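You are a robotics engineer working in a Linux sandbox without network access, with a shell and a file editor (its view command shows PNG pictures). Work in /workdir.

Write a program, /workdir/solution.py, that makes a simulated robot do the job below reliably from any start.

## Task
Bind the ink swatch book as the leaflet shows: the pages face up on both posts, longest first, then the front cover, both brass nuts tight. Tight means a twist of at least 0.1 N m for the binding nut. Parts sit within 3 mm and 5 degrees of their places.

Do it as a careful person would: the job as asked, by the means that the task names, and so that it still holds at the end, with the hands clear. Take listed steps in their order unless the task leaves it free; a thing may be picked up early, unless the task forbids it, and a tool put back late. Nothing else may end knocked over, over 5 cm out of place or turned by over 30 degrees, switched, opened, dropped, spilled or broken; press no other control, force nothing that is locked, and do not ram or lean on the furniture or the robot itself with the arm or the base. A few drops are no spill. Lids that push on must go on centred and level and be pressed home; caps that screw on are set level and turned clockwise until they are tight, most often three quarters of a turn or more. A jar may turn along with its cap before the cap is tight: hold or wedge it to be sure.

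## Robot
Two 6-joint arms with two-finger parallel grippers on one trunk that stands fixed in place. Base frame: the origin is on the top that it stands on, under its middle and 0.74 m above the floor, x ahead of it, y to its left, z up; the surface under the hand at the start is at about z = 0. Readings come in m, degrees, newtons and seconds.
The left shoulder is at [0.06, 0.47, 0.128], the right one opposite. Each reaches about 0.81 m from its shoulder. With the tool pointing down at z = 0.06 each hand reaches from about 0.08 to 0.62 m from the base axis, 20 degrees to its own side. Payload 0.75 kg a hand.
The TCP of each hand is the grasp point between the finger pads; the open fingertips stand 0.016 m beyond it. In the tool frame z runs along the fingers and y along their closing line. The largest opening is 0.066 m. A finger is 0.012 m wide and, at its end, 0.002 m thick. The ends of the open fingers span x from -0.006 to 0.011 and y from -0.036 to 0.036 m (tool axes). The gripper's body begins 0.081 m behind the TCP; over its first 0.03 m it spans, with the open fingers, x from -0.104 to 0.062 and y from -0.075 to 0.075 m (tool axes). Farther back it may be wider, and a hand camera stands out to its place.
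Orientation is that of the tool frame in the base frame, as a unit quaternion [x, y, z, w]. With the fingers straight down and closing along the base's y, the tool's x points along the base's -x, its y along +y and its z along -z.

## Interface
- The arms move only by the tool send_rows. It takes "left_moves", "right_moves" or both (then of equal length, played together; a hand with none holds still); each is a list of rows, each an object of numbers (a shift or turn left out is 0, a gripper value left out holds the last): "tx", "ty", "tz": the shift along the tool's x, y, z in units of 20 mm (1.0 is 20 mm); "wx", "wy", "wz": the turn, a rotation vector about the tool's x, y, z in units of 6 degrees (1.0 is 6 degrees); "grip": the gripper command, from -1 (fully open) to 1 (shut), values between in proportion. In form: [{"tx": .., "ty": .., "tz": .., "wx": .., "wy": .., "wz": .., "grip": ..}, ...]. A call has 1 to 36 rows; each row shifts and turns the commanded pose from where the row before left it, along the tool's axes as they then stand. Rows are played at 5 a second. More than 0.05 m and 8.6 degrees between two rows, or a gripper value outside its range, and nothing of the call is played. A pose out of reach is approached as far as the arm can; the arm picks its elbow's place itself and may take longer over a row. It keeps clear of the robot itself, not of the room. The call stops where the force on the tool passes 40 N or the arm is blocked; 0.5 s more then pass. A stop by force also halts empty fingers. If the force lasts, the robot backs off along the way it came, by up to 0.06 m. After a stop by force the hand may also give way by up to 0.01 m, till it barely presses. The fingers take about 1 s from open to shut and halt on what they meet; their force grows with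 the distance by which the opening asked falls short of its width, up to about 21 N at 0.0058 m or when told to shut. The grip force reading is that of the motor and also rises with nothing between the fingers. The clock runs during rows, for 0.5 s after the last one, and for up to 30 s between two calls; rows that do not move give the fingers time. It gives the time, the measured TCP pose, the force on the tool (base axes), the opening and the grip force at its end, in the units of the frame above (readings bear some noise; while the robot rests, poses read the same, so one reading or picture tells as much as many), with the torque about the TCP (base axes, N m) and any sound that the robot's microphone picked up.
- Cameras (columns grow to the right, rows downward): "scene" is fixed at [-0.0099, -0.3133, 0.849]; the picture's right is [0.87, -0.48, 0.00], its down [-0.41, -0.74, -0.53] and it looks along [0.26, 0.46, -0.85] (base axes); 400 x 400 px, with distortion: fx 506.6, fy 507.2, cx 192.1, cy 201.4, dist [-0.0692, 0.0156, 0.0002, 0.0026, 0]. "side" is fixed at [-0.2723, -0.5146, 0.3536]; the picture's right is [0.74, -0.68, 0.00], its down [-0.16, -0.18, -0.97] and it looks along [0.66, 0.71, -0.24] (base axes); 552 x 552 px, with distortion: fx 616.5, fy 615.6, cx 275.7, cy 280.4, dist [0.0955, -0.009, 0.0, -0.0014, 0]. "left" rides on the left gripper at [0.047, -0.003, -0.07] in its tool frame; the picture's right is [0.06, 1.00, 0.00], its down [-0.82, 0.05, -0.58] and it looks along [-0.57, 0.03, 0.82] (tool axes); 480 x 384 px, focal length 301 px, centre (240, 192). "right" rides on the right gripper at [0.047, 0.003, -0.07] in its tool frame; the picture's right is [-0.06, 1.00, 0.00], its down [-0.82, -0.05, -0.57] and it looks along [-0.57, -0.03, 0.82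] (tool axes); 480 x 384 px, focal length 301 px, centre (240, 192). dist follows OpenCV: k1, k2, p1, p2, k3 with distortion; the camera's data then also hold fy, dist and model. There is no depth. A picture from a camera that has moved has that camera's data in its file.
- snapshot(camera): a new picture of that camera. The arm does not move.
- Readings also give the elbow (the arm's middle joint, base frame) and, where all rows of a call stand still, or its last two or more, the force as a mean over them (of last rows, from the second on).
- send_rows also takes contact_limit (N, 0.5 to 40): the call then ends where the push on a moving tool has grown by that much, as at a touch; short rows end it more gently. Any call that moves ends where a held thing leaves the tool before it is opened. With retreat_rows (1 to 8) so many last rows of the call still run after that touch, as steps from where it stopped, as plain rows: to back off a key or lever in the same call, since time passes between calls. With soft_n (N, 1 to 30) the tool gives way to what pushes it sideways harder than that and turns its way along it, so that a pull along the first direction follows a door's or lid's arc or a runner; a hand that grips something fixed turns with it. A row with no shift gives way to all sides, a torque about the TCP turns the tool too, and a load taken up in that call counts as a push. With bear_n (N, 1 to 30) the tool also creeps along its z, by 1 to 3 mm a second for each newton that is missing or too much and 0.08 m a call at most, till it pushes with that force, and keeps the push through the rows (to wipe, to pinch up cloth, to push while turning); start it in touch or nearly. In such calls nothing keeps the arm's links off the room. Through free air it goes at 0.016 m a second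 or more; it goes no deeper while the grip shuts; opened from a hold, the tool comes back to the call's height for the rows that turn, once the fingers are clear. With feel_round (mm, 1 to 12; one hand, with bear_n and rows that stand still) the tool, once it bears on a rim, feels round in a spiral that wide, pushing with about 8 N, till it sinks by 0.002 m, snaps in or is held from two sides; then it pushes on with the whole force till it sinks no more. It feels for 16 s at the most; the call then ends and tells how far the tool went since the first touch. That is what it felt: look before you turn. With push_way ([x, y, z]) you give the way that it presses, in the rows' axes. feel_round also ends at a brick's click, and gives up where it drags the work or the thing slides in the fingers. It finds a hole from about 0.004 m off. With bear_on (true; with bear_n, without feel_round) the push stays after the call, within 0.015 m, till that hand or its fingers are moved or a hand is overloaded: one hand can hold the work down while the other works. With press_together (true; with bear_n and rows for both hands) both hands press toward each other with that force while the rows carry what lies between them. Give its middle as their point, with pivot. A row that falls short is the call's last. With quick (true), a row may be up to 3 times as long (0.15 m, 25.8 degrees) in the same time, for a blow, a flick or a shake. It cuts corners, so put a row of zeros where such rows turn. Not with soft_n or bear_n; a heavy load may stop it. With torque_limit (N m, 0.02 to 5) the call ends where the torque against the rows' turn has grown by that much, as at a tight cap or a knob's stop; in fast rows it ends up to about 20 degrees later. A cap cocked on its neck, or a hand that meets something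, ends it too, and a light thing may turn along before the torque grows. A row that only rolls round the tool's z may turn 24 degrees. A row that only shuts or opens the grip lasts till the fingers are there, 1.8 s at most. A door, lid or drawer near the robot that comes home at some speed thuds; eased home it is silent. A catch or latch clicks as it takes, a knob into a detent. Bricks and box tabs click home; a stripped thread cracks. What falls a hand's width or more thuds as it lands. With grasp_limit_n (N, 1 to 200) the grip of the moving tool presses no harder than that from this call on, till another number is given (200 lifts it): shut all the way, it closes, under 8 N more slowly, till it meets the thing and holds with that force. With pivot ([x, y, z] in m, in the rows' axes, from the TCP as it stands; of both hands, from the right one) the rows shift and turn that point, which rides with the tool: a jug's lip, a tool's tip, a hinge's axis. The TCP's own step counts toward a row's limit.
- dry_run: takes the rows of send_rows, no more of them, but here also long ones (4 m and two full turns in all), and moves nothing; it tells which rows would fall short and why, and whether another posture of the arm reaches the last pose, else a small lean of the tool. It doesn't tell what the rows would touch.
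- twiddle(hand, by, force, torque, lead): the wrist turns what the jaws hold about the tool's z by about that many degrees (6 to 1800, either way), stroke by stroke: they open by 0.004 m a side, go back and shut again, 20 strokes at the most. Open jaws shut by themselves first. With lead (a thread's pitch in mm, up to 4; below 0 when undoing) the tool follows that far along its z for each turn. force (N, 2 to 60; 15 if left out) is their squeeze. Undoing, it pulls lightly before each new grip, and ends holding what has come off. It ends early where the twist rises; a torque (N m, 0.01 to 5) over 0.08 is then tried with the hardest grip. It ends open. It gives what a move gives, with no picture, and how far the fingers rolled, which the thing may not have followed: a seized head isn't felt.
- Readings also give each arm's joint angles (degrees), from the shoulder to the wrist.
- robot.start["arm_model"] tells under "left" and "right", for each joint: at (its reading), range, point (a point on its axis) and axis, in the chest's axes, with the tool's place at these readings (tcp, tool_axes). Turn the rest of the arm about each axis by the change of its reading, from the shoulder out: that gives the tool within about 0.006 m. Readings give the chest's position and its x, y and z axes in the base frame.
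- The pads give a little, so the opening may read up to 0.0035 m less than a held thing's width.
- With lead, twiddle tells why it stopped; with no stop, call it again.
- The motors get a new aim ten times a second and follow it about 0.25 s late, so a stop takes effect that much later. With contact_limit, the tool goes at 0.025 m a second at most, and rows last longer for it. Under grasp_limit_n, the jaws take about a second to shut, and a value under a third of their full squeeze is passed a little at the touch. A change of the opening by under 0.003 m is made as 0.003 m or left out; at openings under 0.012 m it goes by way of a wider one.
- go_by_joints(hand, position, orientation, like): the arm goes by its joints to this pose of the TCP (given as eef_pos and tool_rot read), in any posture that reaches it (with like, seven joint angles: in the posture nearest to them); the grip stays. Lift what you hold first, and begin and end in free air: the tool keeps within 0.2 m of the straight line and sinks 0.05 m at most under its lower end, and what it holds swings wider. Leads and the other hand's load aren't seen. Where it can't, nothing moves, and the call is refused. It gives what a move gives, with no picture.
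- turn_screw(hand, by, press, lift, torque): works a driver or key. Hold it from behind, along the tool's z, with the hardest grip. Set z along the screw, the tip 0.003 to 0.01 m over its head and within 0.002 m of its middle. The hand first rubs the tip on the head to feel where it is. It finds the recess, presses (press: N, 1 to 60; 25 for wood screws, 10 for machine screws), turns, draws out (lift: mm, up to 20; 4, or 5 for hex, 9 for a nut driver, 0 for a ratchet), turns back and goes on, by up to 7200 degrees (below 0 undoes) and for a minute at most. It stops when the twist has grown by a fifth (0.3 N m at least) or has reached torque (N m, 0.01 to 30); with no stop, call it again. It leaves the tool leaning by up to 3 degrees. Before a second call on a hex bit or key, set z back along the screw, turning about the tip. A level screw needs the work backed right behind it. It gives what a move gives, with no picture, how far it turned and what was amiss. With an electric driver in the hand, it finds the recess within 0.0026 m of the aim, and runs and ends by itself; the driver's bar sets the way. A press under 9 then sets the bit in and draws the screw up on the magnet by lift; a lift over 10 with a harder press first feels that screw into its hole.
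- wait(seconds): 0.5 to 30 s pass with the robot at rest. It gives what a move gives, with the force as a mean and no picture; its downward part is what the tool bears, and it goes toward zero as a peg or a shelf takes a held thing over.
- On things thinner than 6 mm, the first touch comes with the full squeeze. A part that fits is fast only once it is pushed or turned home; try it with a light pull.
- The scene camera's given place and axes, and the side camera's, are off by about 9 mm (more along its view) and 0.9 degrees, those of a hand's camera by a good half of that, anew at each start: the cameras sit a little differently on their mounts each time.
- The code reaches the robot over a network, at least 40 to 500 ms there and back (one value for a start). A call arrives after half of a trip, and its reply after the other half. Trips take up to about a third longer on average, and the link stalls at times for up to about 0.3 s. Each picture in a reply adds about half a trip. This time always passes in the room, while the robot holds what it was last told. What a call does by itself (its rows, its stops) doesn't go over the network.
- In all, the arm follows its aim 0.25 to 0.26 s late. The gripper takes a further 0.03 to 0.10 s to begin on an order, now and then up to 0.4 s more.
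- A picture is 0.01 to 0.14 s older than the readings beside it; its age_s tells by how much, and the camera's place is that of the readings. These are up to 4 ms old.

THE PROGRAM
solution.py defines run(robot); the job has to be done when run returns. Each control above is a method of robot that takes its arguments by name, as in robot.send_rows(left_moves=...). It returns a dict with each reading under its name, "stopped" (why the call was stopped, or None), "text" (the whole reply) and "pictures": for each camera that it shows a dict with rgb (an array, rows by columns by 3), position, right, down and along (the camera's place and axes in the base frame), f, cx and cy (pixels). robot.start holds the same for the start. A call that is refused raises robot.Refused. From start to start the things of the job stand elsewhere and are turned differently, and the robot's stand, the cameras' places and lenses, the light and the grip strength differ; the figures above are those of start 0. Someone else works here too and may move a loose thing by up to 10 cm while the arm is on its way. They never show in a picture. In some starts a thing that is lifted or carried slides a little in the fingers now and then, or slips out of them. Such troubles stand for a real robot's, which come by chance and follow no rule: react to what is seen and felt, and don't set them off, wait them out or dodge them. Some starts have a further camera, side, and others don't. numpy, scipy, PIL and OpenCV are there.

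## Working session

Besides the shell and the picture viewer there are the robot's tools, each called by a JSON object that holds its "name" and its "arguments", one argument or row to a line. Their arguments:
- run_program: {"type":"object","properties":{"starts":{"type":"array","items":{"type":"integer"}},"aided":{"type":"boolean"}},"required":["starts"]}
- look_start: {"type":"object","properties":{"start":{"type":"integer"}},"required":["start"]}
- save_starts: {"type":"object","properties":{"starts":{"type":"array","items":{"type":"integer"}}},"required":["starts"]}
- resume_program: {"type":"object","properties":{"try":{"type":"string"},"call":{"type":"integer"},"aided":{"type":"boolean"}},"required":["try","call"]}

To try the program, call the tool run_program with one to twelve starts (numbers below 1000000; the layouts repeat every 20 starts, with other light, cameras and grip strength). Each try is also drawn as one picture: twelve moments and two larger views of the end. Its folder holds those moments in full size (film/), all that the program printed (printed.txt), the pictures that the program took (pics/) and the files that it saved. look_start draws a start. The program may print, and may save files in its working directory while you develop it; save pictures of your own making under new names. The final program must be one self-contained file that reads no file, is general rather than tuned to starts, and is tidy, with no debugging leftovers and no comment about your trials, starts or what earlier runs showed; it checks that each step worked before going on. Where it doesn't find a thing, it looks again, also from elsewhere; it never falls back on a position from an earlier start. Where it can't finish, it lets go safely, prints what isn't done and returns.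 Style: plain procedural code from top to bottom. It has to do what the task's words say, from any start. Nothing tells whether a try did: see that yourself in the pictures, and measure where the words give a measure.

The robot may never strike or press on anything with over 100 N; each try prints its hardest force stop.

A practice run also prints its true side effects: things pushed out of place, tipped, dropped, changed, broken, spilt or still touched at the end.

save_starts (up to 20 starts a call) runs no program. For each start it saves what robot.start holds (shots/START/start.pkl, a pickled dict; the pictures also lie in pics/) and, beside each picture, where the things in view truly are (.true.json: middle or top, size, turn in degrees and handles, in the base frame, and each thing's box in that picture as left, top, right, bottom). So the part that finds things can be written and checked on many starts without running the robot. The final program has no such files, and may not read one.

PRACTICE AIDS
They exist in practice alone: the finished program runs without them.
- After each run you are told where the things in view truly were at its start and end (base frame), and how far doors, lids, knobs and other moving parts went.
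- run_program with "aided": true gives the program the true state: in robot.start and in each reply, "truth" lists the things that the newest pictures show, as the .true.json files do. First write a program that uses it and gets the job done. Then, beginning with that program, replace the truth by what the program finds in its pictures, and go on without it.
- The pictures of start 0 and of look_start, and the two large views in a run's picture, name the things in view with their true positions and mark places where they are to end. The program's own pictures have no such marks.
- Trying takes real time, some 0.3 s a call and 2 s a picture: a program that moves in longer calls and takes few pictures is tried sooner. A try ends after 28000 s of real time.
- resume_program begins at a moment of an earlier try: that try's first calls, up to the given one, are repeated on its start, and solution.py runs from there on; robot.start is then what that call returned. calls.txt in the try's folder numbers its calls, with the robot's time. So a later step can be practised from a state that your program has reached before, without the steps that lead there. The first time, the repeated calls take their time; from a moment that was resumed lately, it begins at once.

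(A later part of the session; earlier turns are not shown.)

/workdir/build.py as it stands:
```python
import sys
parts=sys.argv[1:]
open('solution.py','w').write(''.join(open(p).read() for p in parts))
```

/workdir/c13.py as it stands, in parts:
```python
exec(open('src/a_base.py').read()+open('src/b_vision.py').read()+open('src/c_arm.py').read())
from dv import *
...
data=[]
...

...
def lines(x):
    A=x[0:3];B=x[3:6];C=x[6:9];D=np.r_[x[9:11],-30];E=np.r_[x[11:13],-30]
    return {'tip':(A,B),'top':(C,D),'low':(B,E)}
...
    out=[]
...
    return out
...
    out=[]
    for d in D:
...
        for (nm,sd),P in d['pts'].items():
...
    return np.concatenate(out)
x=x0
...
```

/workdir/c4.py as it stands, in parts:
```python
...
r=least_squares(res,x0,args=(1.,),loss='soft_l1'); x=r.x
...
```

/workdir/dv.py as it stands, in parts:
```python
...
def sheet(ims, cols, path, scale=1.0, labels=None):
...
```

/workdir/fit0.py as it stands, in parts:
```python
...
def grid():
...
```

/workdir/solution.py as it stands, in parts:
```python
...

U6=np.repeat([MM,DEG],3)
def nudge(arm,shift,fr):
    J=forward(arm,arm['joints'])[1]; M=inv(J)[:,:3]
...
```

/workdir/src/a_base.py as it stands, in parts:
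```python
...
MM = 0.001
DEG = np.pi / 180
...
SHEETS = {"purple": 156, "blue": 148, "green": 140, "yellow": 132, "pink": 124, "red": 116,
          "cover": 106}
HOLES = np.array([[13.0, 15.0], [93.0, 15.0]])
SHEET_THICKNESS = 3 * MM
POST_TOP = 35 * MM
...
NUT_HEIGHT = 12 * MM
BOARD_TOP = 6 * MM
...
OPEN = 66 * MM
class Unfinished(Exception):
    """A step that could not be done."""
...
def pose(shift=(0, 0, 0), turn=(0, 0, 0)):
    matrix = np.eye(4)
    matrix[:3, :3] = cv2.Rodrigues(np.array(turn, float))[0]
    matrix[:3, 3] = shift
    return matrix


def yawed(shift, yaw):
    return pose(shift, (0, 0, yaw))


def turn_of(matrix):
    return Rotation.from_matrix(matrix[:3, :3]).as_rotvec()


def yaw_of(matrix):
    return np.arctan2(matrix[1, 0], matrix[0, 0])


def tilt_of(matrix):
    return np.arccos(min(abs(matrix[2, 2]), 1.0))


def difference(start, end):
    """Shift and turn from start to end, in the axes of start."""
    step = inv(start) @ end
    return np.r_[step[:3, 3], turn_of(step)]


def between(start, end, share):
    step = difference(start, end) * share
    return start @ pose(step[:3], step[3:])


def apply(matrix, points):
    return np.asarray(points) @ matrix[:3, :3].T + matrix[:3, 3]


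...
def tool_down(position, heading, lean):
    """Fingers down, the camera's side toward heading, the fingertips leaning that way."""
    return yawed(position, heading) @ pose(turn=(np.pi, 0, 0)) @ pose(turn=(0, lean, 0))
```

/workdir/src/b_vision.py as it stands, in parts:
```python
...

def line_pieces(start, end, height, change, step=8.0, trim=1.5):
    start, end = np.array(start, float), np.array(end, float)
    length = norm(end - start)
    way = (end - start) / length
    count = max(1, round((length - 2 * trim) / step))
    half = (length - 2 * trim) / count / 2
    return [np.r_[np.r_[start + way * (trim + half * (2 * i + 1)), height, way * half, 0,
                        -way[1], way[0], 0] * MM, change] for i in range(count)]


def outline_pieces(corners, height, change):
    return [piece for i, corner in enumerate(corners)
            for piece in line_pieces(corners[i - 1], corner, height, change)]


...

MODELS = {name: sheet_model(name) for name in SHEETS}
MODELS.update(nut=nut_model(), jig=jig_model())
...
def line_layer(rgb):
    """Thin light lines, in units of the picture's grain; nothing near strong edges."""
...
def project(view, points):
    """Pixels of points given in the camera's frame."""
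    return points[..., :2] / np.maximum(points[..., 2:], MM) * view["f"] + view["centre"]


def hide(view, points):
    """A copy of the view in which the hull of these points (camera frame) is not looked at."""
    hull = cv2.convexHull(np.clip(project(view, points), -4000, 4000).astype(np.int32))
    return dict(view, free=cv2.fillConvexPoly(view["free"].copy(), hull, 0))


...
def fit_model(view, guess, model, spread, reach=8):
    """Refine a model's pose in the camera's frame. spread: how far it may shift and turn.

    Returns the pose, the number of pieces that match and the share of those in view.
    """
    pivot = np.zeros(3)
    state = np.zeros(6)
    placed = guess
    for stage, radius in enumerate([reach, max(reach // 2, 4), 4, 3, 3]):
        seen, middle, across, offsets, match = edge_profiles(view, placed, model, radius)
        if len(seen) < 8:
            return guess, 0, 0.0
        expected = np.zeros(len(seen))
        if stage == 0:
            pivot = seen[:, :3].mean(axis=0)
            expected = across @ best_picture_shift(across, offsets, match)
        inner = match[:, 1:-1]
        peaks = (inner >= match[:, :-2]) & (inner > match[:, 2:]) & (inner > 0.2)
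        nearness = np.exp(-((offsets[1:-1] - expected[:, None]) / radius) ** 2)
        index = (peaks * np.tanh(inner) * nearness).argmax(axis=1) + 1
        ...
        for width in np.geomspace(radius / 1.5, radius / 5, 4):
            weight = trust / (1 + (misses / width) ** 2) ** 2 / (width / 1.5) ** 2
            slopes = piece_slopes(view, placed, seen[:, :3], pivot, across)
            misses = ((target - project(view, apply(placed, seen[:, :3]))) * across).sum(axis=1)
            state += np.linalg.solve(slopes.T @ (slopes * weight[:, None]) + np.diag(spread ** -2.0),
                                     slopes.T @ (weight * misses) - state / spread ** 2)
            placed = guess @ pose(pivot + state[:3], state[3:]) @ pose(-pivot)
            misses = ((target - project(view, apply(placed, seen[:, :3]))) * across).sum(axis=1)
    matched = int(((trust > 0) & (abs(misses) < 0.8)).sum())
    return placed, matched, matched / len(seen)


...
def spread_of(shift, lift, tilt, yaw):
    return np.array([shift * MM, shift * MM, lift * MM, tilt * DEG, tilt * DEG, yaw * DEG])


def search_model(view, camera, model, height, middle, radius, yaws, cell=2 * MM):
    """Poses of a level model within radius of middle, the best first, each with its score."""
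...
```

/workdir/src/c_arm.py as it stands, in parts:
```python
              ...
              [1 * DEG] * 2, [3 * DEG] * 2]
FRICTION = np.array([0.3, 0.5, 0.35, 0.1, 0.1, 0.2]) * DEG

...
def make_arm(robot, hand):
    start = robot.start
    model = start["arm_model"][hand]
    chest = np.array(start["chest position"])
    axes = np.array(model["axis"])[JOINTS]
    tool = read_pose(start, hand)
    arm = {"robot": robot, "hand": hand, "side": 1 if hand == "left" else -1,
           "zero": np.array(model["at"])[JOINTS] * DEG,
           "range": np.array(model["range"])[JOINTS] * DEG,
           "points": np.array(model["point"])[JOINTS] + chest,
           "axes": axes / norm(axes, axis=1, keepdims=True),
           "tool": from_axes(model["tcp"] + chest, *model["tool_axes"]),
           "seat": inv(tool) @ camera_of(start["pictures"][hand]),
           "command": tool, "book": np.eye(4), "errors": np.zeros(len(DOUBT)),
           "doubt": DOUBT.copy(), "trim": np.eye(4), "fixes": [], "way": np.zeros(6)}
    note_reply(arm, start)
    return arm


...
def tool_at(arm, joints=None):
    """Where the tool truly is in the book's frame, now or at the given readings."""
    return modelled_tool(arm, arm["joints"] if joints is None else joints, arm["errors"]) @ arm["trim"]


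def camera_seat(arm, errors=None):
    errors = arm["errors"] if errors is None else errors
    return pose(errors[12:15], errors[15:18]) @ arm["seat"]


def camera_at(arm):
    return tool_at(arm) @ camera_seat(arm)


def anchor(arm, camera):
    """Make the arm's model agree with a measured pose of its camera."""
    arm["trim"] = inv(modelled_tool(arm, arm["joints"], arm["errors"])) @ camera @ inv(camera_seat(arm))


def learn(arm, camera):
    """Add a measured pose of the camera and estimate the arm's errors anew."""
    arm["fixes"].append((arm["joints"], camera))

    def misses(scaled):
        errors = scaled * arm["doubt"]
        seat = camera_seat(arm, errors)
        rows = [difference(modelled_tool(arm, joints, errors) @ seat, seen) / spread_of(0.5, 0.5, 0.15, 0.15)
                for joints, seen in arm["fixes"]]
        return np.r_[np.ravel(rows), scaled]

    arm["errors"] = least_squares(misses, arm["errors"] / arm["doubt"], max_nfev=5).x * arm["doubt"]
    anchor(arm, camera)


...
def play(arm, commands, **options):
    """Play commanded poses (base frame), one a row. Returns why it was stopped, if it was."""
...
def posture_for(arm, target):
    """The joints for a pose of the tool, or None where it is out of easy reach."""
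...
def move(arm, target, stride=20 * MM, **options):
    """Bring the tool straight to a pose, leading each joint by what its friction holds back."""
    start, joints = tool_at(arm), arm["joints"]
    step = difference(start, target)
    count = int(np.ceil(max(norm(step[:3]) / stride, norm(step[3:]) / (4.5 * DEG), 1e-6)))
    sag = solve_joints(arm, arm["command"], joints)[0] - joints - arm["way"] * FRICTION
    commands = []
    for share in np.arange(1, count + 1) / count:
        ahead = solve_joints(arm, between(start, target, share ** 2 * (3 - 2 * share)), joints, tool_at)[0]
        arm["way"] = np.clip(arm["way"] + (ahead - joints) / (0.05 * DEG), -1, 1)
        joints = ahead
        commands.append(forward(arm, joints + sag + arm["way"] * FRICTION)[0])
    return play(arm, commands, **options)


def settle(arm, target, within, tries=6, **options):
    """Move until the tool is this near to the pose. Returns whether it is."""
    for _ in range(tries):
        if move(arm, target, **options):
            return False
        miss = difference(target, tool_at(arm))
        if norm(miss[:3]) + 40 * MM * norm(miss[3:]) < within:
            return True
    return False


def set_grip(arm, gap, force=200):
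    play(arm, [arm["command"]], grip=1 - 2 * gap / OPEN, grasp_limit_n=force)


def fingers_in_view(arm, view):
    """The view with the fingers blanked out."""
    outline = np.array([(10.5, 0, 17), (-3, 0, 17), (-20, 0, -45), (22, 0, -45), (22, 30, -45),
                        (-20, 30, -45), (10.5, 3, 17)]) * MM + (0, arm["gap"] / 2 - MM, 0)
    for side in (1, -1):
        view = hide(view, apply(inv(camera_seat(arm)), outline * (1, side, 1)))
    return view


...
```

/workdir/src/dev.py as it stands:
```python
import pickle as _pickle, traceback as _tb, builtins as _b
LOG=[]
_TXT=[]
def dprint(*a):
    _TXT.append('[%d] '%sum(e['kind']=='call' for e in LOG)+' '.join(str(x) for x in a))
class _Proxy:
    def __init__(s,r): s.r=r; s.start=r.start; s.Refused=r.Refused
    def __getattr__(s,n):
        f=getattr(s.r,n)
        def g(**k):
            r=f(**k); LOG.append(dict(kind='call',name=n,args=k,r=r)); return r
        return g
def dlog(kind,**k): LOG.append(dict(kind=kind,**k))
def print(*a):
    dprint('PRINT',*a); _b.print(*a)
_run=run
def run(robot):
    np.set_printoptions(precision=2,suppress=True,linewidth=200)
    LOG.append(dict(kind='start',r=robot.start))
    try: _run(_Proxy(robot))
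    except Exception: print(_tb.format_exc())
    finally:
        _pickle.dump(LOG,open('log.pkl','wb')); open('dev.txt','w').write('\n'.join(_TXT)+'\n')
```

```bash
cd /workdir && cat runs/011_start0/dev.txt runs/011_start5/dev.txt | cut -c1-170
```

```text
[40] plain.5  descent rms [0.6  0.67 0.38 0.05 0.24 0.59] max lat 1.32 hold rms [0.4  0.43 0.87]
[79] plain.9  descent rms [0.61 0.61 0.41 0.33 0.17 0.45] max lat 1.89 hold rms [0.9  0.48 1.1 ]
[118] model1   descent rms [0.51 0.57 0.53 0.21 0.15 0.58] max lat 1.69 hold rms [0.29 0.48 0.68]
[157] model.6  descent rms [0.45 0.65 0.47 0.18 0.15 0.38] max lat 1.26 hold rms [0.93 0.61 0.6 ]
[196] mod7.8   descent rms [0.48 0.58 0.34 0.33 0.29 0.45] max lat 1.59 hold rms [0.29 0.79 1.09]
[235] plain.5  descent rms [0.67 0.55 1.49 0.59 0.41 0.21] max lat 1.37 hold rms [0.45 0.73 1.18]
[274] plain.9  descent rms [0.81 0.66 1.33 0.44 0.21 0.63] max lat 1.47 hold rms [0.77 0.63 1.11]
[313] model1   descent rms [0.68 0.57 1.39 0.87 0.33 0.41] max lat 1.58 hold rms [0.63 1.13 0.73]
[352] model.6  descent rms [0.46 0.41 0.54 0.32 0.31 0.33] max lat 1.16 hold rms [0.5  0.39 0.45]
[391] mod7.8   descent rms [0.52 0.56 1.14 0.61 0.19 0.52] max lat 1.41 hold rms [0.37 0.57 1.97]
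[430] plain.5  descent rms [0.64 0.5  0.32 0.5  0.16 0.36] max lat 1.32 hold rms [0.7  0.48 1.89]
[469] plain.9  descent rms [0.63 0.53 0.45 0.47 0.09 0.44] max lat 1.45 hold rms [0.96 0.83 1.9 ]
[508] model1   descent rms [0.46 0.45 0.52 0.69 0.39 0.41] max lat 1.04 hold rms [0.54 0.58 1.14]
[547] model.6  descent rms [0.97 0.53 0.75 0.71 0.49 0.1 ] max lat 1.89 hold rms [1.22 0.47 1.03]
[586] mod7.8   descent rms [1.01 0.67 0.5  0.19 0.23 0.39] max lat 2.29 hold rms [1.12 0.97 2.19]
[40] plain.5  descent rms [0.83 0.57 0.33 0.25 0.29 0.28] max lat 1.89 hold rms [0.34 0.73 0.69]
[79] plain.9  descent rms [0.61 0.48 0.55 0.25 0.22 0.65] max lat 1.31 hold rms [1.03 0.89 1.44]
[118] model1   descent rms [0.56 0.33 0.43 0.18 0.17 0.49] max lat 1.24 hold rms [0.66 0.34 0.47]
[157] model.6  descent rms [0.78 0.67 0.52 0.15 0.17 0.59] max lat 1.80 hold rms [0.84 0.7  0.65]
[196] mod7.8   descent rms [0.48 0.42 0.53 0.38 0.28 0.53] max lat 1.14 hold rms [0.33 0.29 0.93]
[235] plain.5  descent rms [1.1  0.68 1.83 0.66 0.34 0.43] max lat 2.93 hold rms [0.22 0.56 0.93]
[274] plain.9  descent rms [0.61 0.48 1.36 0.48 0.29 0.36] max lat 1.81 hold rms [0.48 0.5  0.72]
[313] model1   descent rms [1.01 0.55 0.68 0.76 0.34 0.62] max lat 2.44 hold rms [0.91 0.54 0.92]
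[352] model.6  descent rms [0.62 0.49 0.55 0.47 0.36 0.65] max lat 1.25 hold rms [0.51 0.52 0.66]
[391] mod7.8   descent rms [0.65 0.35 1.1  0.74 0.33 0.45] max lat 1.24 hold rms [0.4  0.74 1.01]
[430] plain.5  descent rms [0.99 0.52 0.6  0.3  0.15 0.44] max lat 2.15 hold rms [1.01 0.23 1.31]
[469] plain.9  descent rms [0.8  0.47 0.52 0.48 0.21 0.44] max lat 1.45 hold rms [0.87 0.47 1.2 ]
[508] model1   descent rms [0.81 0.6  0.8  0.44 0.41 0.57] max lat 1.76 hold rms [0.81 0.56 0.93]
[547] model.6  descent rms [1.12 0.68 0.4  0.38 0.24 0.57] max lat 1.90 hold rms [1.41 0.4  0.9 ]
[586] mod7.8   descent rms [0.52 0.52 0.51 0.25 0.31 0.47] max lat 1.22 hold rms [0.46 0.3  0.83]
```

```bash
cd /workdir
python3 - <<'E'
s=open('c4.py').read()
s=s[:s.index('def lines(x)')]
s+='''
Lg=pickle.load(open('runs/007_start0/log.pkl','rb')); F=[e for e in Lg if e['kind']=='fingers']; print([e['gap'] for e in F])
def lines(x):
    A=x[0:3];B=x[3:6];C=x[6:9];D=np.r_[x[9:11],-30];E=np.r_[x[11:13],-30]
    return {'tip':(A,B),'top':(C,D),'low':(B,E)}
x0=np.r_[8.6,0,15.6,-1.1,0,15,8.6,.6,15.6,18,19.7,-14,0,np.zeros(36)]
for d,k in zip(data,range(6)): d['k']=k
def detect(x):
    out=[]
    for e in F[:3]:
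        d=dict(data[1],gap=e['gap'],pts={}); ee=x[19:25]; seat=pose(ee[:3]*MM,ee[3:]*DEG)@d['seat']; g=np.log(e['rgb'].mean(2)+10).astype(np.float32)
        for nm,sd in data[1]['pts']:
            a,b=[project(dict(f=d['f'],centre=d['c']),apply(inv(seat),(p*(1,sd,1)+(0,sd*d['gap']*500,0))*MM)) for p in lines(x)[nm]]
            t=b-a; n=norm(t); t/=n; nn=np.array([-t[1],t[0]]); P=[]
            for l in np.linspace(4,n-4 if nm=='tip' else 110,20):
                o=np.arange(-1,1.001,.01)*(3+l/12); Q=(a+t*l+o[:,None]*nn).astype(np.float32); v=cv2.remap(g,Q[None],None,cv2.INTER_CUBIC)[0]
                P.append(Q[({'tip':sd,'top':-sd,'low':sd}[nm]*gaussian_filter1d(v,.8/(o[1]-o[0]),order=1)).argmax()])
            d['pts'][nm,sd]=np.array(P)
        out.append(d)
    return out
def res(x,D):
    out=[]
    for d in D:
        k=d['k']; e=x[13+6*k:19+6*k]; seat=pose(e[:3]*MM,e[3:]*DEG)@d['seat']; v=dict(f=d['f'],centre=d['c'])
        for (nm,sd),P in d['pts'].items():
            a,b=[project(v,apply(inv(seat),(p*(1,sd,1)+(0,sd*d['gap']*500,0))*MM)) for p in lines(x)[nm]]
            t=(b-a)/norm(b-a); out.append(((P-a)@[-t[1],t[0]])/.3)
    out.append((x[13:].reshape(6,6)/[1,1,1,.4,.4,.4]).ravel())
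    out.append((x[:13]-x0[:13])/np.array([5,1,5,5,1,5,5,1,5,20,20,20,5])); out.append((x[[6,8]]-x[[0,2]])/.05)
    return np.concatenate(out)
x=x0
for it in range(3):
    D=data+detect(x); r=least_squares(res,x,args=(D,),loss='cauchy'); x=r.x
print(lines(x)); print(x[13:].reshape(6,6)); print(np.median(abs(r.fun[:9*120].reshape(9,6,20)),axis=2)*.3)
sheet([e['rgb'].astype(np.uint8) for e in F[:3]],3,'v/a.png',.8)
'''
open('c13.py','w').write(s)
E
python3 c13.py | tail -18
```

```text
15 right 0.066 300.6
[0.066, 0.045, 0.024, 0.066]
{'tip': (array([ 8.37,  0.05, 16.17]), array([-1.55, -0.05, 15.97])), 'top': (array([ 8.37,  1.27, 16.17]), array([ 17.32,  22.2 , -30.  ])), 'low': (array([-1.55, -0.05, 15.97]), array([-18.71,   4.79, -30.  ]))}
[[-0.07 -0.12 -0.61 -0.15  0.03  0.  ]
 [ 0.44 -0.66 -0.54  0.28 -0.13 -0.04]
 [-0.25 -0.22  0.73 -0.31  0.05 -0.27]
 [-0.06  0.02 -0.39  0.23  0.05  0.53]
 [-0.24 -0.1   1.22 -0.21  0.05 -0.05]
 [ 0.28 -0.16  0.14  0.21 -0.06  0.18]]
[[0.13 0.11 0.12 0.11 0.11 0.09]
 [0.09 0.21 0.08 0.13 0.17 0.24]
 [0.05 0.07 0.04 0.07 0.05 0.05]
 [0.08 0.12 0.09 0.14 0.06 0.05]
 [0.09 0.05 0.15 0.12 0.07 0.05]
 [0.1  0.13 0.08 0.1  0.1  0.06]
 [0.05 0.1  0.   0.09 0.15 0.06]
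 [0.09 0.09 0.11 0.1  0.08 0.06]
 [0.12 0.06 0.22 0.23 0.07 0.07]]
```

```bash
cd /workdir
python3 - <<'E'
s=open('src/b_vision.py').read()
a=s.index('def line_pieces'); b=s.index('def outline_pieces')
s=s[:a]+'''def edge_pieces(start, end, inward, change, step=8.0, trim=1.5):
    start, end = np.array(start, float), np.array(end, float)
    length = norm(end - start)
    way = (end - start) / length
    count = max(1, round((length - 2 * trim) / step))
    half = (length - 2 * trim) / count / 2
    return [np.r_[np.r_[start + way * (trim + half * (2 * i + 1)), way * half, inward] * MM, change]
            for i in range(count)]


def line_pieces(start, end, height, change, **options):
    way = np.subtract(end, start) / norm(np.subtract(end, start))
    return edge_pieces((*start, height), (*end, height), (-way[1], way[0], 0), change, **options)


'''+s[b:]
s=s.replace('''MODELS = {name''','''def fingers_model(gap):
    """The outline of the fingers' ends as their camera sees it, in the tool's frame."""
    edges = [((8.4, 0, 16.1), (-1.55, 0, 16), (0, 1, 0)), ((-1.55, 0, 16), (-18.7, 4.8, -30), (0, 1, 0)),
             ((8.4, 1.3, 16.1), (14.5, 15.6, -15.4), (-1, 0, 0))]
    middle = np.array([0, gap / MM / 2, 0])
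    return np.array([piece for mirror in ((1, 1, 1), (1, -1, 1)) for start, end, inward in edges
                     for piece in edge_pieces((start + middle) * mirror, (end + middle) * mirror,
                                              np.multiply(inward, mirror), np.full(3, -0.5), 3.0, 1.0)])


MODELS = {name''')
s=s.replace('''    Returns the pose, the number of pieces that match and the share of those in view.''','''    Returns the pose, the pieces that match and their share of those in view.''')
s=s.replace("return guess, 0, 0.0","return guess, model[:0], 0.0")
s=s.replace('''    matched = int(((trust > 0) & (abs(misses) < 0.8)).sum())
    return placed, matched, matched / len(seen)''','''    matched = (trust > 0) & (abs(misses) < 0.8)
    return placed, seen[matched], matched.mean()''')
open('src/b_vision.py','w').write(s)

s=open('src/c_arm.py').read()
s=s.replace("FRICTION = np.array([0.3, 0.5, 0.35, 0.1, 0.1, 0.2]) * DEG","FRICTION = np.array([0.25, 0.45, 0.3, 0, 0, 0]) * DEG")
s=s.replace("(ahead - joints) / (0.05 * DEG)","(ahead - joints) / (0.1 * DEG)")
s=s.replace("    return play(arm, commands, **options)\n\n\ndef settle","    return play(arm, commands + commands[-1:], **options)\n\n\ndef settle")
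a=s.index('def settle'); b=s.index('def set_grip')
s=s[:a]+'''def step_down(arm, goal, height):
    """Move to this height over the goal, taking out most of what the tool is off sideways."""
    target = between(tool_at(arm), goal, 0.7)
    target[2, 3] = goal[2, 3] + height
    return move(arm, target, 5 * MM)


'''+s[b:]
a=s.index('def fingers_in_view')
s=s[:a]+'''def make_view(picture, rgb):
    return {"layers": np.dstack([rgb, line_layer(rgb)]).astype(np.float32), "f": picture["f"],
            "centre": np.array([picture["cx"], picture["cy"]]) - 0.5,
            "free": np.ones(rgb.shape[:2], np.uint8), "picture": picture}


def take_view(arm):
    """A new picture from the hand's camera, with the fingers blanked out."""
    picture = arm["robot"].snapshot(camera=arm["hand"])["pictures"][arm["hand"]]
    view = make_view(picture, picture["rgb"].astype(np.float32))
    outline = np.array([(9.7, 0, 17), (9.7, 3, 17), (-3, 0, 17), (-26, 6, -45), (22, 6, -45),
                        (22, 30, -45), (-26, 30, -45)]) * MM + (0, arm["gap"] / 2 - MM, 0)
    for side in (1, -1):
        view = hide(view, apply(inv(camera_seat(arm)), outline * (1, side, 1)))
    return view
'''
open('src/c_arm.py','w').write(s)
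E
cat > src/d_look.py <<'E'


# ---------------------------------------------------------------- getting about

TRAVEL_HEIGHT = 70 * MM


def raised(place, height):
    return pose((0, 0, height)) @ place


def rise(arm):
    here = tool_at(arm)
    if here[2, 3] < TRAVEL_HEIGHT - 8 * MM:
        move(arm, raised(here, TRAVEL_HEIGHT - here[2, 3]), 10 * MM)


def travel(arm, target):
    """Go to a pose by way of a height that clears the posts."""
    rise(arm)
    above = raised(target, max(0, TRAVEL_HEIGHT - target[2, 3]))
    stops = [above] if target[2, 3] >= TRAVEL_HEIGHT else [above, target]
    joints = posture_for(arm, above)
    if joints is not None and abs(joints[5] - arm["joints"][5]) > 120 * DEG:
        halfway = tool_at(arm, (joints + arm["joints"]) / 2)
        halfway[:3, 3] = (tool_at(arm)[:3, 3] + above[:3, 3]) / 2
        stops.insert(0, halfway)
    for stop in stops:
        if move(arm, stop):
            raise Unfinished(f"the {arm['hand']} arm was stopped on its way")


def park(arm):
    if not arm["parked"]:
        side = arm["side"]
        travel(arm, inv(arm["book"]) @ tool_down((0.30, 0.42 * side, 0.2), -90 * DEG * side, 20 * DEG))
        arm["parked"] = True


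def facing(arm):
    """The heading along the book that points away from the arm's shoulder."""
    return 0 if arm["side"] > 0 else np.pi


def call_up(arms, arm):
    """Give this arm the room to itself, and let it learn its errors if it has not yet."""
    for other in arms:
        if other is not arm:
            park(other)
    arm["parked"] = False
    if not arm["fixes"]:
        calibrate(arm)


# ---------------------------------------------------------------- finding the book

def camera_from_jig(arm, view, radius, turn):
    """The camera's pose in the book's frame, from the jig around the back cover; None if unseen."""
    camera = camera_at(arm)
    spread = spread_of(10, 10, 3, 5)
    best, most = None, 0
    for _, guess in search_model(view, camera, MODELS["jig"], 0.0, (82 * MM, 0), radius,
                                 np.arange(-turn, turn + 1, 3) * DEG):
        placed, jig, jig_share = fit_model(view, inv(camera) @ guess, MODELS["jig"], spread)
        placed = fit_model(view, placed, MODELS["board"], spread)[0]
        placed, pieces, share = fit_model(view, placed, MODELS["board"], spread, 4)
        dprint(arm['hand'], 'jig', len(jig), round(jig_share, 2), len(pieces), round(share, 2), difference(camera, inv(placed)) / U6)
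        if len(jig) >= 16 and jig_share > 0.75 and share > 0.4 and len(pieces) > max(most, 40):
            best, most = inv(placed), len(pieces)
            break
    return best


def find_book(arms):
    """Find the book with the left hand's camera and give both arms its rough place."""
    left, right = arms
    park(right)
    for x, y in ((0.30, 0.12), (0.27, 0.02), (0.30, 0.24), (0.22, 0.12)):
        left["book"] = yawed((x, y + 0.08, BOARD_TOP), -90 * DEG)
        travel(left, tool_down((0.08, 0, 0.23), 0, 30 * DEG))
        camera = camera_from_jig(left, take_view(left), 0.2, 45)
        if camera is not None:
            book = left["book"] @ camera_at(left) @ inv(camera)
            left["book"] = yawed((book[0, 3], book[1, 3], BOARD_TOP), yaw_of(book))
            learn(left, camera)
            calibrate(left)
            right["book"] = left["book"] @ pose(left["errors"][:3], left["errors"][3:6])
            return
    raise Unfinished("the back cover was not found")


def calibrate(arm):
    """Look at the jig from several postures, then find the fingertips in those pictures."""
    side = arm["side"]
    pictures = []
    for x, y, z, swing, lean in ((0, 0, 130, 0, 30), (30, 20, 90, 35, 20), (30, 20, 90, 80, 0),
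                                 (0, 0, 100, 130, 5), (0, 0, 80, 60, 30), (-20, 0, 80, 0, 5),
                                 (-30, 0, 75, 0, 25)):
        target = tool_down(np.array([82 + side * (x - 15), y, z]) * MM,
                           facing(arm) - side * swing * DEG, lean * DEG)
        if posture_for(arm, target) is not None:
            travel(arm, target)
            view = take_view(arm)
            pictures.append(view["picture"]["rgb"])
            camera = camera_from_jig(arm, view, 50 * MM, 12)
            if camera is not None:
                learn(arm, camera)
    if len(arm["fixes"]) < 3:
        raise Unfinished(f"the {arm['hand']} hand could not see the back cover well")
    blend = make_view(view["picture"], np.mean(pictures, axis=0, dtype=np.float32))
    placed = inv(camera_seat(arm))
    for reach in (16, 5):
        placed, _, share = fit_model(blend, placed, fingers_model(arm["gap"]), spread_of(3, 3, 0.4, 0.4), reach)
    dprint('fingers', round(share, 2), (placed @ camera_seat(arm))[:3, 3] / MM, turn_of(placed @ camera_seat(arm)) / DEG)
    if share > 0.6:
        arm["seat"] = inv(placed)
        arm["errors"][12:18] = 0
        arm["doubt"][12:18] = spread_of(0.15, 0.15, 0.2, 0.2)
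        estimate_errors(arm)
    e = arm['errors']; dprint('ERR off', e[6:12] / DEG, 'seat', e[12:15] * 1e3, e[15:18] / DEG, 'sag', e[18:] / DEG)


def take_bearings(arm, view):
    """Correct the arm's idea of its place by the board's grid. Returns whether the grid was seen."""
    camera = camera_at(arm)
    placed, pieces, share = fit_model(view, inv(camera), MODELS["board"], spread_of(3, 3, 0.5, 0.5), 9)
    miss = difference(tool_at(arm), inv(placed) @ inv(camera_seat(arm)))
    dprint('    grid', len(pieces), round(share, 2), miss / U6); dlog('fit', T=placed, model='board')
    if len(pieces) < 9 or share < 0.45 or norm(miss[:3]) > 5 * MM:
        return False
    anchor(arm, inv(placed))
    return True


# ---------------------------------------------------------------- finding the parts

def model_of(name, placed):
    """A part's model for a view of it. A nut's wall hides its top rim on the side facing the camera."""
    model = MODELS[name].copy()
    if name == "nut":
        toward = inv(placed)[:3, 3] - model[:, :3]
        facing_rim = (norm(model[:, :2], axis=1) > 5 * MM) & ((toward * model[:, 6:9]).sum(axis=1) < 0)
        model[facing_rim, 2] = -NUT_HEIGHT
    return model


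def middle_of(name, place):
    return apply(place, (SHEETS.get(name, 0) / 2 * MM, 0, 0))


def sight(arm, view, name, guess, spread, reach=12, whole=False):
    """The pose of a part that lies near the guess, or None. whole: both its ends have to show."""
    camera = camera_at(arm)
    placed = inv(camera) @ guess
    for radius in (reach, 4):
        placed, pieces, share = fit_model(view, placed, model_of(name, placed), spread, radius)
    dprint('    see', name, len(pieces), round(share, 2), difference(guess, camera @ placed) / U6); dlog('fit', T=placed, model=name)
    if len(pieces) < 0.4 * len(MODELS[name]) or share < 0.6:
        return None
    if whole and name not in ("nut", "cover"):
        for end in (0, SHEETS[name] * MM):
            if (abs(pieces[:, 0] - end) < 0.1 * MM).sum() < 3:
                return None
    return camera @ placed


def search(arm, view, name, middle, radius, yaws, height, whole=False):
    """All parts of this kind that show within radius of middle, the nearest first."""
    found = []
    yaws = [0.0] if name == "nut" else yaws
    for score, guess in search_model(view, camera_at(arm), MODELS[name], height, middle, radius, yaws):
        if score > 0.25 and all(norm(middle_of(name, guess) - middle_of(name, other)) > 20 * MM for other in found):
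            dprint('   score', round(score, 2))
            place = sight(arm, view, name, guess, spread_of(5, 6, 2, 4), 8, whole)
            if place is not None and -10 * MM < middle_of(name, place)[2] < POST_TOP + 20 * MM:
                found.append(place)
    return sorted(found, key=lambda place: norm(middle_of(name, place)[:2] - middle[:2]))


def look_around(arms, name, seen, wanted):
    """Look over the board from above until the part shows; note the other wanted parts on the way."""
    last = middle_of(name, seen.pop(name))[:2] if name in seen else apply(np.eye(4), tool_at(arms[0])[:3, 3])[:2]
    spots = np.array([(x, y) for x in (-130, 80, 290) for y in (60,)]) * MM
    more = np.array([(x, y) for x in (-230, -30, 180, 390) for y in (-50, 130)]) * MM
    spots = [spot for group in (spots, more) for spot in sorted(group, key=lambda spot: norm(spot - last))]
    for spot in spots:
        for arm in sorted(arms, key=lambda arm: arm["parked"]):
            views = [tool_down((*(spot - (back * arm["side"], 0)), 0.2), facing(arm), lean * DEG)
                     for back, lean in ((0, 33), (0.05, 45))]
            views = [target for target in views if posture_for(arm, target) is not None]
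            if views:
                break
        else:
            continue
        call_up(arms, arm)
        travel(arm, views[0])
        view = take_view(arm)
        for other in wanted:
            if other not in seen:
                for height in (12 * MM, 3 * MM)[:1 + (other == name)]:
                    found = search(arm, view, other, spot, 0.19, np.arange(0, 360, 4) * DEG, height, True)
                    if found:
                        seen[other] = found[0]
                        dprint('FOUND', other, found[0][:3, 3] / MM, yaw_of(found[0]) / DEG)
                        break
        if name in seen:
            return
    raise Unfinished(f"the {name} was not found")
E
python3 - <<'E'
s=open('/workdir/src/c_arm.py').read()
s=s.replace('''    """Add a measured pose of the camera and estimate the arm's errors anew."""
    arm["fixes"].append((arm["joints"], camera))

    def misses''','''    arm["fixes"].append((arm["joints"], camera))
    estimate_errors(arm)


def estimate_errors(arm):
    """Fit the arm's errors to all measured poses of its camera."""
    def misses''').replace('''max_nfev=5).x * arm["doubt"]
    anchor(arm, camera)''','''max_nfev=5).x * arm["doubt"]
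    arm["trim"] = np.eye(4)''').replace('''"way": np.zeros(6)}''','''"way": np.zeros(6),
           "parked": False}''')
open('/workdir/src/c_arm.py','w').write(s)
s=open('/workdir/src/dev.py').read()
s=s.replace("LOG=[]","LOG=[]\nU6=np.repeat([MM,DEG],3)")
open('/workdir/src/dev.py','w').write(s)
E
cat > src/e_sheets.py <<'E'


# ---------------------------------------------------------------- the sheets

SHEET_FORCE = 14
PINCH = np.array([3.5, 0, 10.5]) * MM


def grip_on_sheet(name, heading, lean):
    """The tool's pose in a sheet's frame: across its long edges, a little short of its middle."""
    along = (SHEETS[name] / 2 - 8 * np.cos(heading)) * MM
    return tool_down((along, 0, -SHEET_THICKNESS / 2), heading, lean) @ pose(-PINCH)


def choose_grip(arms, name, place):
    """An arm and a grip that reach both the sheet and the posts."""
    for turn, lean in ((0, 25), (0, 10), (np.pi, 10), (np.pi, 0)):
        choices = []
        for arm in arms:
            grip = grip_on_sheet(name, facing(arm) + turn, lean * DEG)
            postures = [posture_for(arm, raised(at @ grip, height))
                        for at in (place, np.eye(4)) for height in (0, TRAVEL_HEIGHT)]
            if all(joints is not None for joints in postures):
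                bend = min(joints[2] for joints in postures) + (10 * DEG if arm["side"] > 0 else 0)
                choices.append((bend, arm, grip))
        if choices:
            return max(choices, key=lambda choice: choice[0])[1:]
    raise Unfinished(f"the {name} sheet is out of reach")


def approach(arm, name, place, grip):
    """Bring the open fingers around a part, looking on the way. Returns its pose, or None if it is gone."""
    travel(arm, raised(place @ grip, 45 * MM))
    found = search(arm, take_view(arm), name, middle_of(name, place), 25 * MM,
                   yaw_of(place) + np.arange(-12, 13, 3) * DEG, middle_of(name, place)[2])
    if not found:
        return None
    place = found[0]
    for height in (18, 8, 3, 0):
        step_down(arm, place @ grip, height * MM)
        if height in (18, 3):
            place = sight(arm, take_view(arm), name, place, spread_of(3, 3, 2, 2))
            if place is None:
                return None
    for _ in range(4):
        miss = tool_at(arm)[:3, 3] - (place @ grip)[:3, 3]
        dprint('  grasp miss', miss / MM)
        if abs(miss[2]) < MM and norm(miss[:2]) < 2 * MM:
            break
        step_down(arm, place @ grip, 0.3 * miss[2])
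    return place


def in_hand(arm, view, name, held):
    """The held part's pose in the tool's frame, seen anew; None if it is no longer there."""
    guess = tool_at(arm) @ held
    place = sight(arm, view, name, guess, spread_of(3, 3, 3, 3))
    if place is None:
        found = search(arm, view, name, middle_of(name, guess), 20 * MM,
                       yaw_of(guess) + np.arange(-9, 10, 3) * DEG, middle_of(name, guess)[2])
        place = found[0] if found else None
    return None if place is None else inv(tool_at(arm)) @ place


def track(arm, name, held):
    """Look at the board and the held part. Returns the part's pose in the tool's frame, or None."""
    view = take_view(arm)
    held = in_hand(arm, view, name, held)
    if held is not None:
        length = SHEETS[name]
        corners = np.array([(x, y, z) for x in (-2, length + 2) for y in (-28, 28) for z in (0, -3)]) * MM
        take_bearings(arm, hide(view, apply(inv(camera_seat(arm)) @ held, corners)))
    return held


def hole_offsets(place):
    """Where a sheet's holes are, counted from the feet of the posts."""
    holes = np.c_[HOLES * MM, (0, 0)]
    return apply(place, holes) - holes


def thread_sheet(arm, name, held, seat):
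    """Lower the held sheet over both posts to just above its seat. Returns whether it got there."""
    gate = POST_TOP + SHEET_THICKNESS + 2 * MM
    for attempt in range(8):
        travel(arm, pose((0, 0, gate + 14 * MM)) @ inv(held))
        for height in (8, 4, 0, None):
            held = track(arm, name, held)
            if held is None:
                return False
            offsets = hole_offsets(tool_at(arm) @ held)
            dprint('  holes', offsets.ravel() / MM, arm['reply'][arm['hand'] + '_ft_force'])
            if height is not None:
                step_down(arm, inv(held), gate + height * MM)
        if norm(offsets[:, :2], axis=1).max() > (0.9 + 0.05 * attempt) * MM:
            continue
        release = seat + 6.5 * MM
        for height in np.linspace(gate, release, int((gate - release) / (4.5 * MM)) + 2)[1:]:
            step_down(arm, inv(held), height)
            held = track(arm, name, held)
            if held is None:
                return False
            offsets = hole_offsets(tool_at(arm) @ held)
            dprint('  down', round(height / MM, 1), offsets.ravel() / MM, arm['reply'][arm['hand'] + '_ft_force'])
            if offsets[:, 2].max() > height + 3.5 * MM:
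                break
        if offsets[:, 2].max() < POST_TOP and norm(offsets[:, :2], axis=1).max() < 2.5 * MM:
            return True
    return False


def is_seated(place, seat):
    offsets = hole_offsets(place)
    return (norm(offsets[:, :2], axis=1).max() < 2.5 * MM and abs(offsets[:, 2] - seat).max() < 1.8 * MM
            and tilt_of(place) < 3 * DEG)


def bind_sheet(arms, name, seen):
    """Put one sheet on the posts and see that it lies there."""
    order = list(SHEETS)
    seat = (order.index(name) + 2) * SHEET_THICKNESS
    for _ in range(6):
        if name not in seen:
            look_around(arms, name, seen, order[order.index(name):])
        arm, grip = choose_grip(arms, name, seen[name])
        dprint('=====', name, arm['hand'])
        call_up(arms, arm)
        place = approach(arm, name, seen[name], grip)
        if place is None:
            look_around(arms, name, seen, [name])
            continue
        held = inv(tool_at(arm)) @ place
        set_grip(arm, 0, SHEET_FORCE)
        dprint('  gap', arm['gap'])
        if arm["gap"] > 45 * MM:
            rise(arm)
            held = in_hand(arm, take_view(arm), name, held)
            if held is not None:
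                thread_sheet(arm, name, held, seat)
        set_grip(arm, OPEN)
        rise(arm)
        view = take_view(arm)
        take_bearings(arm, view)
        place = sight(arm, view, name, pose((0, 0, seat)), spread_of(3, 5, 4, 2))
        if place is not None:
            dprint('  seated', is_seated(place, seat), hole_offsets(place).ravel() / MM, seat, tilt_of(place) / DEG)
        if place is not None and is_seated(place, seat):
            return
        look_around(arms, name, seen, [name])
    raise Unfinished(f"the {name} sheet could not be put on the posts")
E
cat > exp_main.py <<'E'


def run(robot):
    arms = [make_arm(robot, hand) for hand in ("left", "right")]
    seen = {}
    find_book(arms)
    for name in SHEETS:
        bind_sheet(arms, name, seen)
    dprint('DONE'); dlog('state', arms=[{k: v for k, v in a.items() if k not in ('robot', 'reply')} for a in arms])
E
cat > b.sh <<'E'
#!/bin/sh
python3 build.py src/a_base.py src/b_vision.py src/c_arm.py src/d_look.py src/e_sheets.py "$@" src/dev.py && python3 -c "import ast;ast.parse(open('solution.py').read())"
E
chmod +x b.sh; ./b.sh exp_main.py
```

```text
(no output)
```

{"name": "run_program", "arguments": {
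  "starts": [0,5]
}}

```text
start 0: the program ran to its end; ended at 105 s after 57 calls; force stops 0; side effects: none; picture: runs/012_start0/film.png
truly, at the start (base frame, m): purple swatch page middle [0.318, -0.085, 0.017], turned -88.0 degrees; blue swatch page middle [0.22, 0.345, 0.017], turned -93.0 degrees; green swatch page middle [0.416, -0.085, 0.017], turned -89.0 degrees; yellow swatch page middle [0.416, 0.345, 0.017], turned -87.0 degrees; pink swatch page middle [0.22, -0.085, 0.017], turned -92.0 degrees; red swatch page middle [0.318, 0.345, 0.017], turned -91.0 degrees; front cover middle [0.418, 0.13, 0.017], turned -90.0 degrees; binding nut middle [0.343, 0.175, 0.012], turned 90.0 degrees; binding nut middle [0.343, 0.085, 0.012], turned 90.0 degrees; grey project board middle [0.318, 0.13, 0.008], turned -90.0 degrees; back cover middle [0.258, 0.13, 0.023], turned -90.0 degrees; swatch book leaflet middle [0.584, 0.146, 0.133], turned -90.0 degrees
truly, at the end (base frame, m): purple swatch page middle [0.318, -0.085, 0.017], turned -88.0 degrees; blue swatch page middle [0.22, 0.345, 0.017], turned -93.0 degrees; green swatch page middle [0.416, -0.085, 0.017], turned -89.0 degrees; yellow swatch page middle [0.416, 0.345, 0.017], turned -87.0 degrees; pink swatch page middle [0.22, -0.085, 0.017], turned -92.0 degrees; red swatch page middle [0.318, 0.345, 0.017], turned -91.0 degrees; front cover middle [0.418, 0.13, 0.017], turned -90.0 degrees; binding nut middle [0.343, 0.175, 0.012], turned 90.0 degrees; binding nut middle [0.343, 0.085, 0.012], turned 90.0 degrees; grey project board middle [0.318, 0.13, 0.008], turned -90.0 degrees; back cover middle [0.258, 0.13, 0.023], turned -90.0 degrees; swatch book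 leaflet middle [0.584, 0.146, 0.133], turned -90.0 degrees
Traceback (most recent call last):
  File "solution.py", line 920, in run
    try: _run(_Proxy(robot))
         ~~~~^^^^^^^^^^^^^^^
  File "solution.py", line 898, in run
    bind_sheet(arms, name, seen)
    ~~~~~~~~~~^^^^^^^^^^^^^^^^^^
  File "solution.py", line 890, in bind_sheet
    raise Unfinished(f"the {name} sheet could not be put on the posts")
<run_path>.Unfinished: the purple sheet could not be put on the posts

start 5: the program ran to its end; ended at 112 s after 67 calls; force stops 0; side effects: none; picture: runs/012_start5/film.png
truly, at the start (base frame, m): purple swatch page middle [0.318, -0.185, 0.017], turned -88.0 degrees; blue swatch page middle [0.22, 0.245, 0.017], turned -93.0 degrees; green swatch page middle [0.416, -0.185, 0.017], turned -89.0 degrees; yellow swatch page middle [0.416, 0.245, 0.017], turned -87.0 degrees; pink swatch page middle [0.22, -0.185, 0.017], turned -92.0 degrees; red swatch page middle [0.318, 0.245, 0.017], turned -91.0 degrees; front cover middle [0.418, 0.03, 0.017], turned -90.0 degrees; binding nut middle [0.343, 0.075, 0.012], turned 90.0 degrees; binding nut middle [0.356, 0.01, 0.012], turned 154.0 degrees; grey project board middle [0.318, 0.03, 0.008], turned -90.0 degrees; back cover middle [0.258, 0.03, 0.023], turned -90.0 degrees; swatch book leaflet middle [0.586, 0.03, 0.133], turned -90.0 degrees
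truly, at the end (base frame, m): purple swatch page middle [0.318, -0.185, 0.017], turned -88.0 degrees; blue swatch page middle [0.218, 0.247, 0.017], turned -93.0 degrees; green swatch page middle [0.416, -0.185, 0.017], turned -89.0 degrees; yellow swatch page middle [0.416, 0.245, 0.017], turned -87.0 degrees; pink swatch page middle [0.22, -0.185, 0.017], turned -92.0 degrees; red swatch page middle [0.318, 0.245, 0.017], turned -91.0 degrees; front cover middle [0.418, 0.03, 0.017], turned -90.0 degrees; binding nut middle [0.343, 0.075, 0.012], turned 90.0 degrees; binding nut middle [0.356, 0.01, 0.012], turned 154.0 degrees; grey project board middle [0.318, 0.03, 0.008], turned -90.0 degrees; back cover middle [0.258, 0.03, 0.023], turned -90.0 degrees; swatch book leaflet middle [0.586, 0.03, 0.133], turned -90.0 degrees
Traceback (most recent call last):
  File "solution.py", line 920, in run
    try: _run(_Proxy(robot))
         ~~~~^^^^^^^^^^^^^^^
  File "solution.py", line 898, in run
    bind_sheet(arms, name, seen)
    ~~~~~~~~~~^^^^^^^^^^^^^^^^^^
  File "solution.py", line 890, in bind_sheet
    raise Unfinished(f"the {name} sheet could not be put on the posts")
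<run_path>.Unfinished: the purple sheet could not be put on the posts
```

```bash
cd /workdir && cut -c1-130 runs/012_start0/dev.txt | head -75; echo; grep -v "score\|see" runs/012_start5/dev.txt | cut -c1-130 | head -40
```

```text
[3] left jig 62 1.0 228 0.69 [-44.54 -19.62   1.5   -3.42  -2.74   2.67]
[5] left jig 62 1.0 138 0.83 [ 0.82  0.71 -0.12  0.02 -0.2   0.05]
[7] left jig 39 0.98 108 0.92 [-0.45 -2.92 -0.74  0.01  0.21  0.08]
[9] left jig 36 0.97 99 0.72 [ 1.31 -1.3  -0.23  0.15  0.3  -0.02]
[11] left jig 28 1.0 117 0.68 [-0.85  0.09  0.03  0.28  0.27  0.03]
[13] left jig 46 1.0 96 0.96 [-0.16  0.19  0.11  0.02 -0.06  0.01]
[15] left jig 31 1.0 85 0.57 [-0.52 -0.06 -0.05  0.02  0.01 -0.09]
[17] left jig 31 1.0 84 0.93 [-0.36 -0.13  0.09 -0.05  0.1  -0.02]
[17] fingers 1.0 [ 0.25 -0.9   1.48] [-0.07 -0.2  -0.12]
[17] ERR off [ 0.    0.05  0.21 -3.97  1.25 -1.02] seat [0.04 0.02 0.04] [ 0.19 -0.11  0.  ] sag [-0.01  0.13 -0.48 -0.22]
[19]    score 0.33
[19]     see purple 17 0.21 [-0.93  4.48 -3.56 -1.32  0.56 -2.68]
[19]    score 0.27
[19]     see purple 32 0.37 [  1.38   3.29 -12.43  -5.9    0.47   0.64]
[19]    score 0.26
[19]     see purple 29 0.37 [  0.95   3.97 -13.38  -5.78  -0.17   0.21]
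[19]    score 0.25
[19]     see purple 24 0.23 [ 3.09  4.55 12.39 -0.28 -0.63  0.11]
[19]    score 0.34
[19]     see purple 24 0.33 [-0.14  1.13  2.57 -0.26 -0.48  0.1 ]
[19]    score 0.33
[19]     see purple 49 0.52 [ 1.61 -4.92 -9.46  3.88  1.38 -0.56]
[19]    score 0.31
[19]     see purple 48 0.6 [ 0.82 -4.48 -8.64  4.01  1.4  -0.63]
[19]    score 0.3
[19]     see purple 19 0.27 [-1.98  1.55  1.82 -0.64 -0.36  0.14]
[19]    score 0.26
[19]     see blue 21 0.3 [ 1.93  2.52 -2.06 -1.48 -0.96 -0.2 ]
[19]    score 0.27
[19]     see green 22 0.31 [ 0.46  1.37 -3.28 -1.35 -1.5  -0.5 ]
[19]    score 0.27
[19]     see green 19 0.28 [-2.89  1.29 -1.56  1.79 -0.62  0.02]
[19]    score 0.25
[19]     see green 18 0.26 [-1.32 -0.17  0.17 -0.2  -0.38  0.13]
[19]    score 0.3
[19]     see yellow 19 0.28 [-2.23  1.64 -1.98  1.73 -0.77 -0.04]
[19]    score 0.27
[19]     see yellow 18 0.24 [-0.9   0.    0.14  0.18 -2.11 -0.84]
[19]    score 0.33
[19]     see pink 37 0.51 [-0.3   0.61 -1.34 -1.61 -0.05  0.26]
[19]    score 0.32
[19]     see pink 29 0.35 [  1.24   2.65 -13.51  -5.73  -0.2    0.19]
[19]    score 0.3
[19]     see pink 35 0.51 [-0.43 -1.2   1.44 -2.71 -0.78 -0.15]
[19]    score 0.29
[19]     see pink 16 0.21 [ 1.84 -1.53  6.02 -0.89  0.08  0.35]
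[19]    score 0.33
[19]     see red 29 0.37 [ 3.61  4.59 -9.92 -6.89 -0.71 -0.16]
[19]    score 0.33
[19]     see red 27 0.33 [  0.14   5.04 -10.84  -5.98   0.54   0.71]
[19]    score 0.33
[19]     see red 29 0.36 [ 0.34  3.27 -7.95 -7.52 -1.66 -0.81]
[19]    score 0.53
[19]     see cover 18 0.5 [-1.93 -4.2   7.81  3.19  0.33  0.46]
[19]    score 0.52
[19]     see cover 19 0.53 [ 2.58 -4.48  8.21  3.57  0.65  0.6 ]
[19]    score 0.48
[19]     see cover 20 0.56 [ 0.35 -1.78  3.66  4.84  1.84  1.48]
[19]    score 0.44
[19]     see cover 19 0.73 [-0.57 -1.16 -1.2   1.04 -1.26 -1.26]
[19] FOUND cover [-87.58  81.47  10.8 ] -89.27562729996463
[21]    score 0.61
[21]     see purple 74 0.7 [-0.81  1.15 -0.44 -1.21  0.03 -0.96]
[21]    score 0.55
[21]     see purple 72 0.86 [ 0.79 -1.26 -1.42 -0.78 -0.09  1.06]
[21]    score 0.46
[21]     see purple 63 0.59 [-0.69  1.86  0.73 -0.34  0.87 -1.  ]
[21]    score 0.44
[21]     see purple 58 0.55 [-1.23  1.4  -0.68 -0.52 -0.25 -0.95]
[21]    score 0.57
[21]     see purple 69 0.83 [-0.62 -4.24 -5.62 -8.77  0.55  0.85]
[21]    score 0.55
[21]     see purple 74 0.7 [ 1.2   3.15  8.6  -1.24  0.09 -0.96]
[21]    score 0.49
[21]     see purple 63 0.59 [-2.68  3.86  9.71 -0.42  0.88 -1.  ]

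[3] left jig 56 1.0 183 0.58 [-51.17  86.09  -0.77   1.26   1.81  -2.89]
[5] left jig 62 1.0 138 0.86 [ 4.06  0.79 -0.9   0.14  0.01  0.17]
[7] left jig 38 0.97 106 0.9 [ 0.57 -2.73 -0.57 -0.2  -0.22 -0.04]
[9] left jig 34 0.97 91 0.68 [ 0.53 -0.97 -0.09  0.11 -0.33  0.14]
[11] left jig 27 1.0 107 0.61 [ 0.25  0.91  0.43  0.1  -0.09  0.03]
[13] left jig 46 1.0 96 0.96 [-0.09  0.12  0.01 -0.02 -0.02 -0.05]
[15] left jig 31 1.0 86 0.55 [-0.05  0.05 -0.16  0.04  0.11  0.02]
[17] left jig 31 1.0 82 0.84 [-0.14  0.14 -0.24  0.03 -0.05 -0.18]
[17] fingers 1.0 [ 0.74 -0.35  0.22] [-0.11 -0.37  0.06]
[17] ERR off [-0.   -0.19 -0.22  1.23 -1.03  2.28] seat [0.02 0.05 0.01] [ 0.22 -0.14 -0.01] sag [ 0.1  -0.2  -0.65  0.83]
[19] FOUND cover [130.86 240.14  22.95] -0.0958664564688045
[21] FOUND purple [-210.59  -38.04   -0.03] -3.6610439349173465
[21] FOUND blue [-207.05  -33.54   12.5 ] -3.1049171156430817
[21] FOUND yellow [-198.52  153.76   14.45] 3.197075351269235
[21] FOUND red [-190.78   61.37   15.95] -1.2122104357135823
[21] ===== purple left
[27] FOUND purple [-211.    -38.13   -0.77] -3.5306375268467045
[27] ===== purple left
[33] FOUND purple [-210.55  -38.48   -1.01] -3.34997330750843
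[33] ===== purple left
[39] FOUND purple [-210.76  -37.96   -0.33] -3.8059150992035624
[39] ===== purple left
[48]   grasp miss [-0.17  0.56 -0.16]
[49]   gap 0.0517
[53]     grid 14 0.27 [ 0.88  0.38 -0.06 -0.03 -0.04 -0.  ]
[55] FOUND purple [-212.35  -39.53   -0.91] -3.951968981821023
[55] ===== purple left
[61] FOUND purple [-212.94  -39.23   -1.89] -3.9304375033479384
[61] ===== purple left
[67] FOUND purple [-212.75  -39.33   -1.36] -3.8806724361318503
[67] PRINT Traceback (most recent call last):
  File "solution.py", line 920, in run
    try: _run(_Proxy(robot))
         ~~~~^^^^^^^^^^^^^^^
  File "solution.py", line 898, in run
    ~~~~~~~~~~^^^^^^^^^^^^^^^^^^
  File "solution.py", line 890, in bind_sheet
    raise Unfinished(f"the {name} sheet could not be put on the posts")
<run_path>.Unfinished: the purple sheet could not be put on the posts
```

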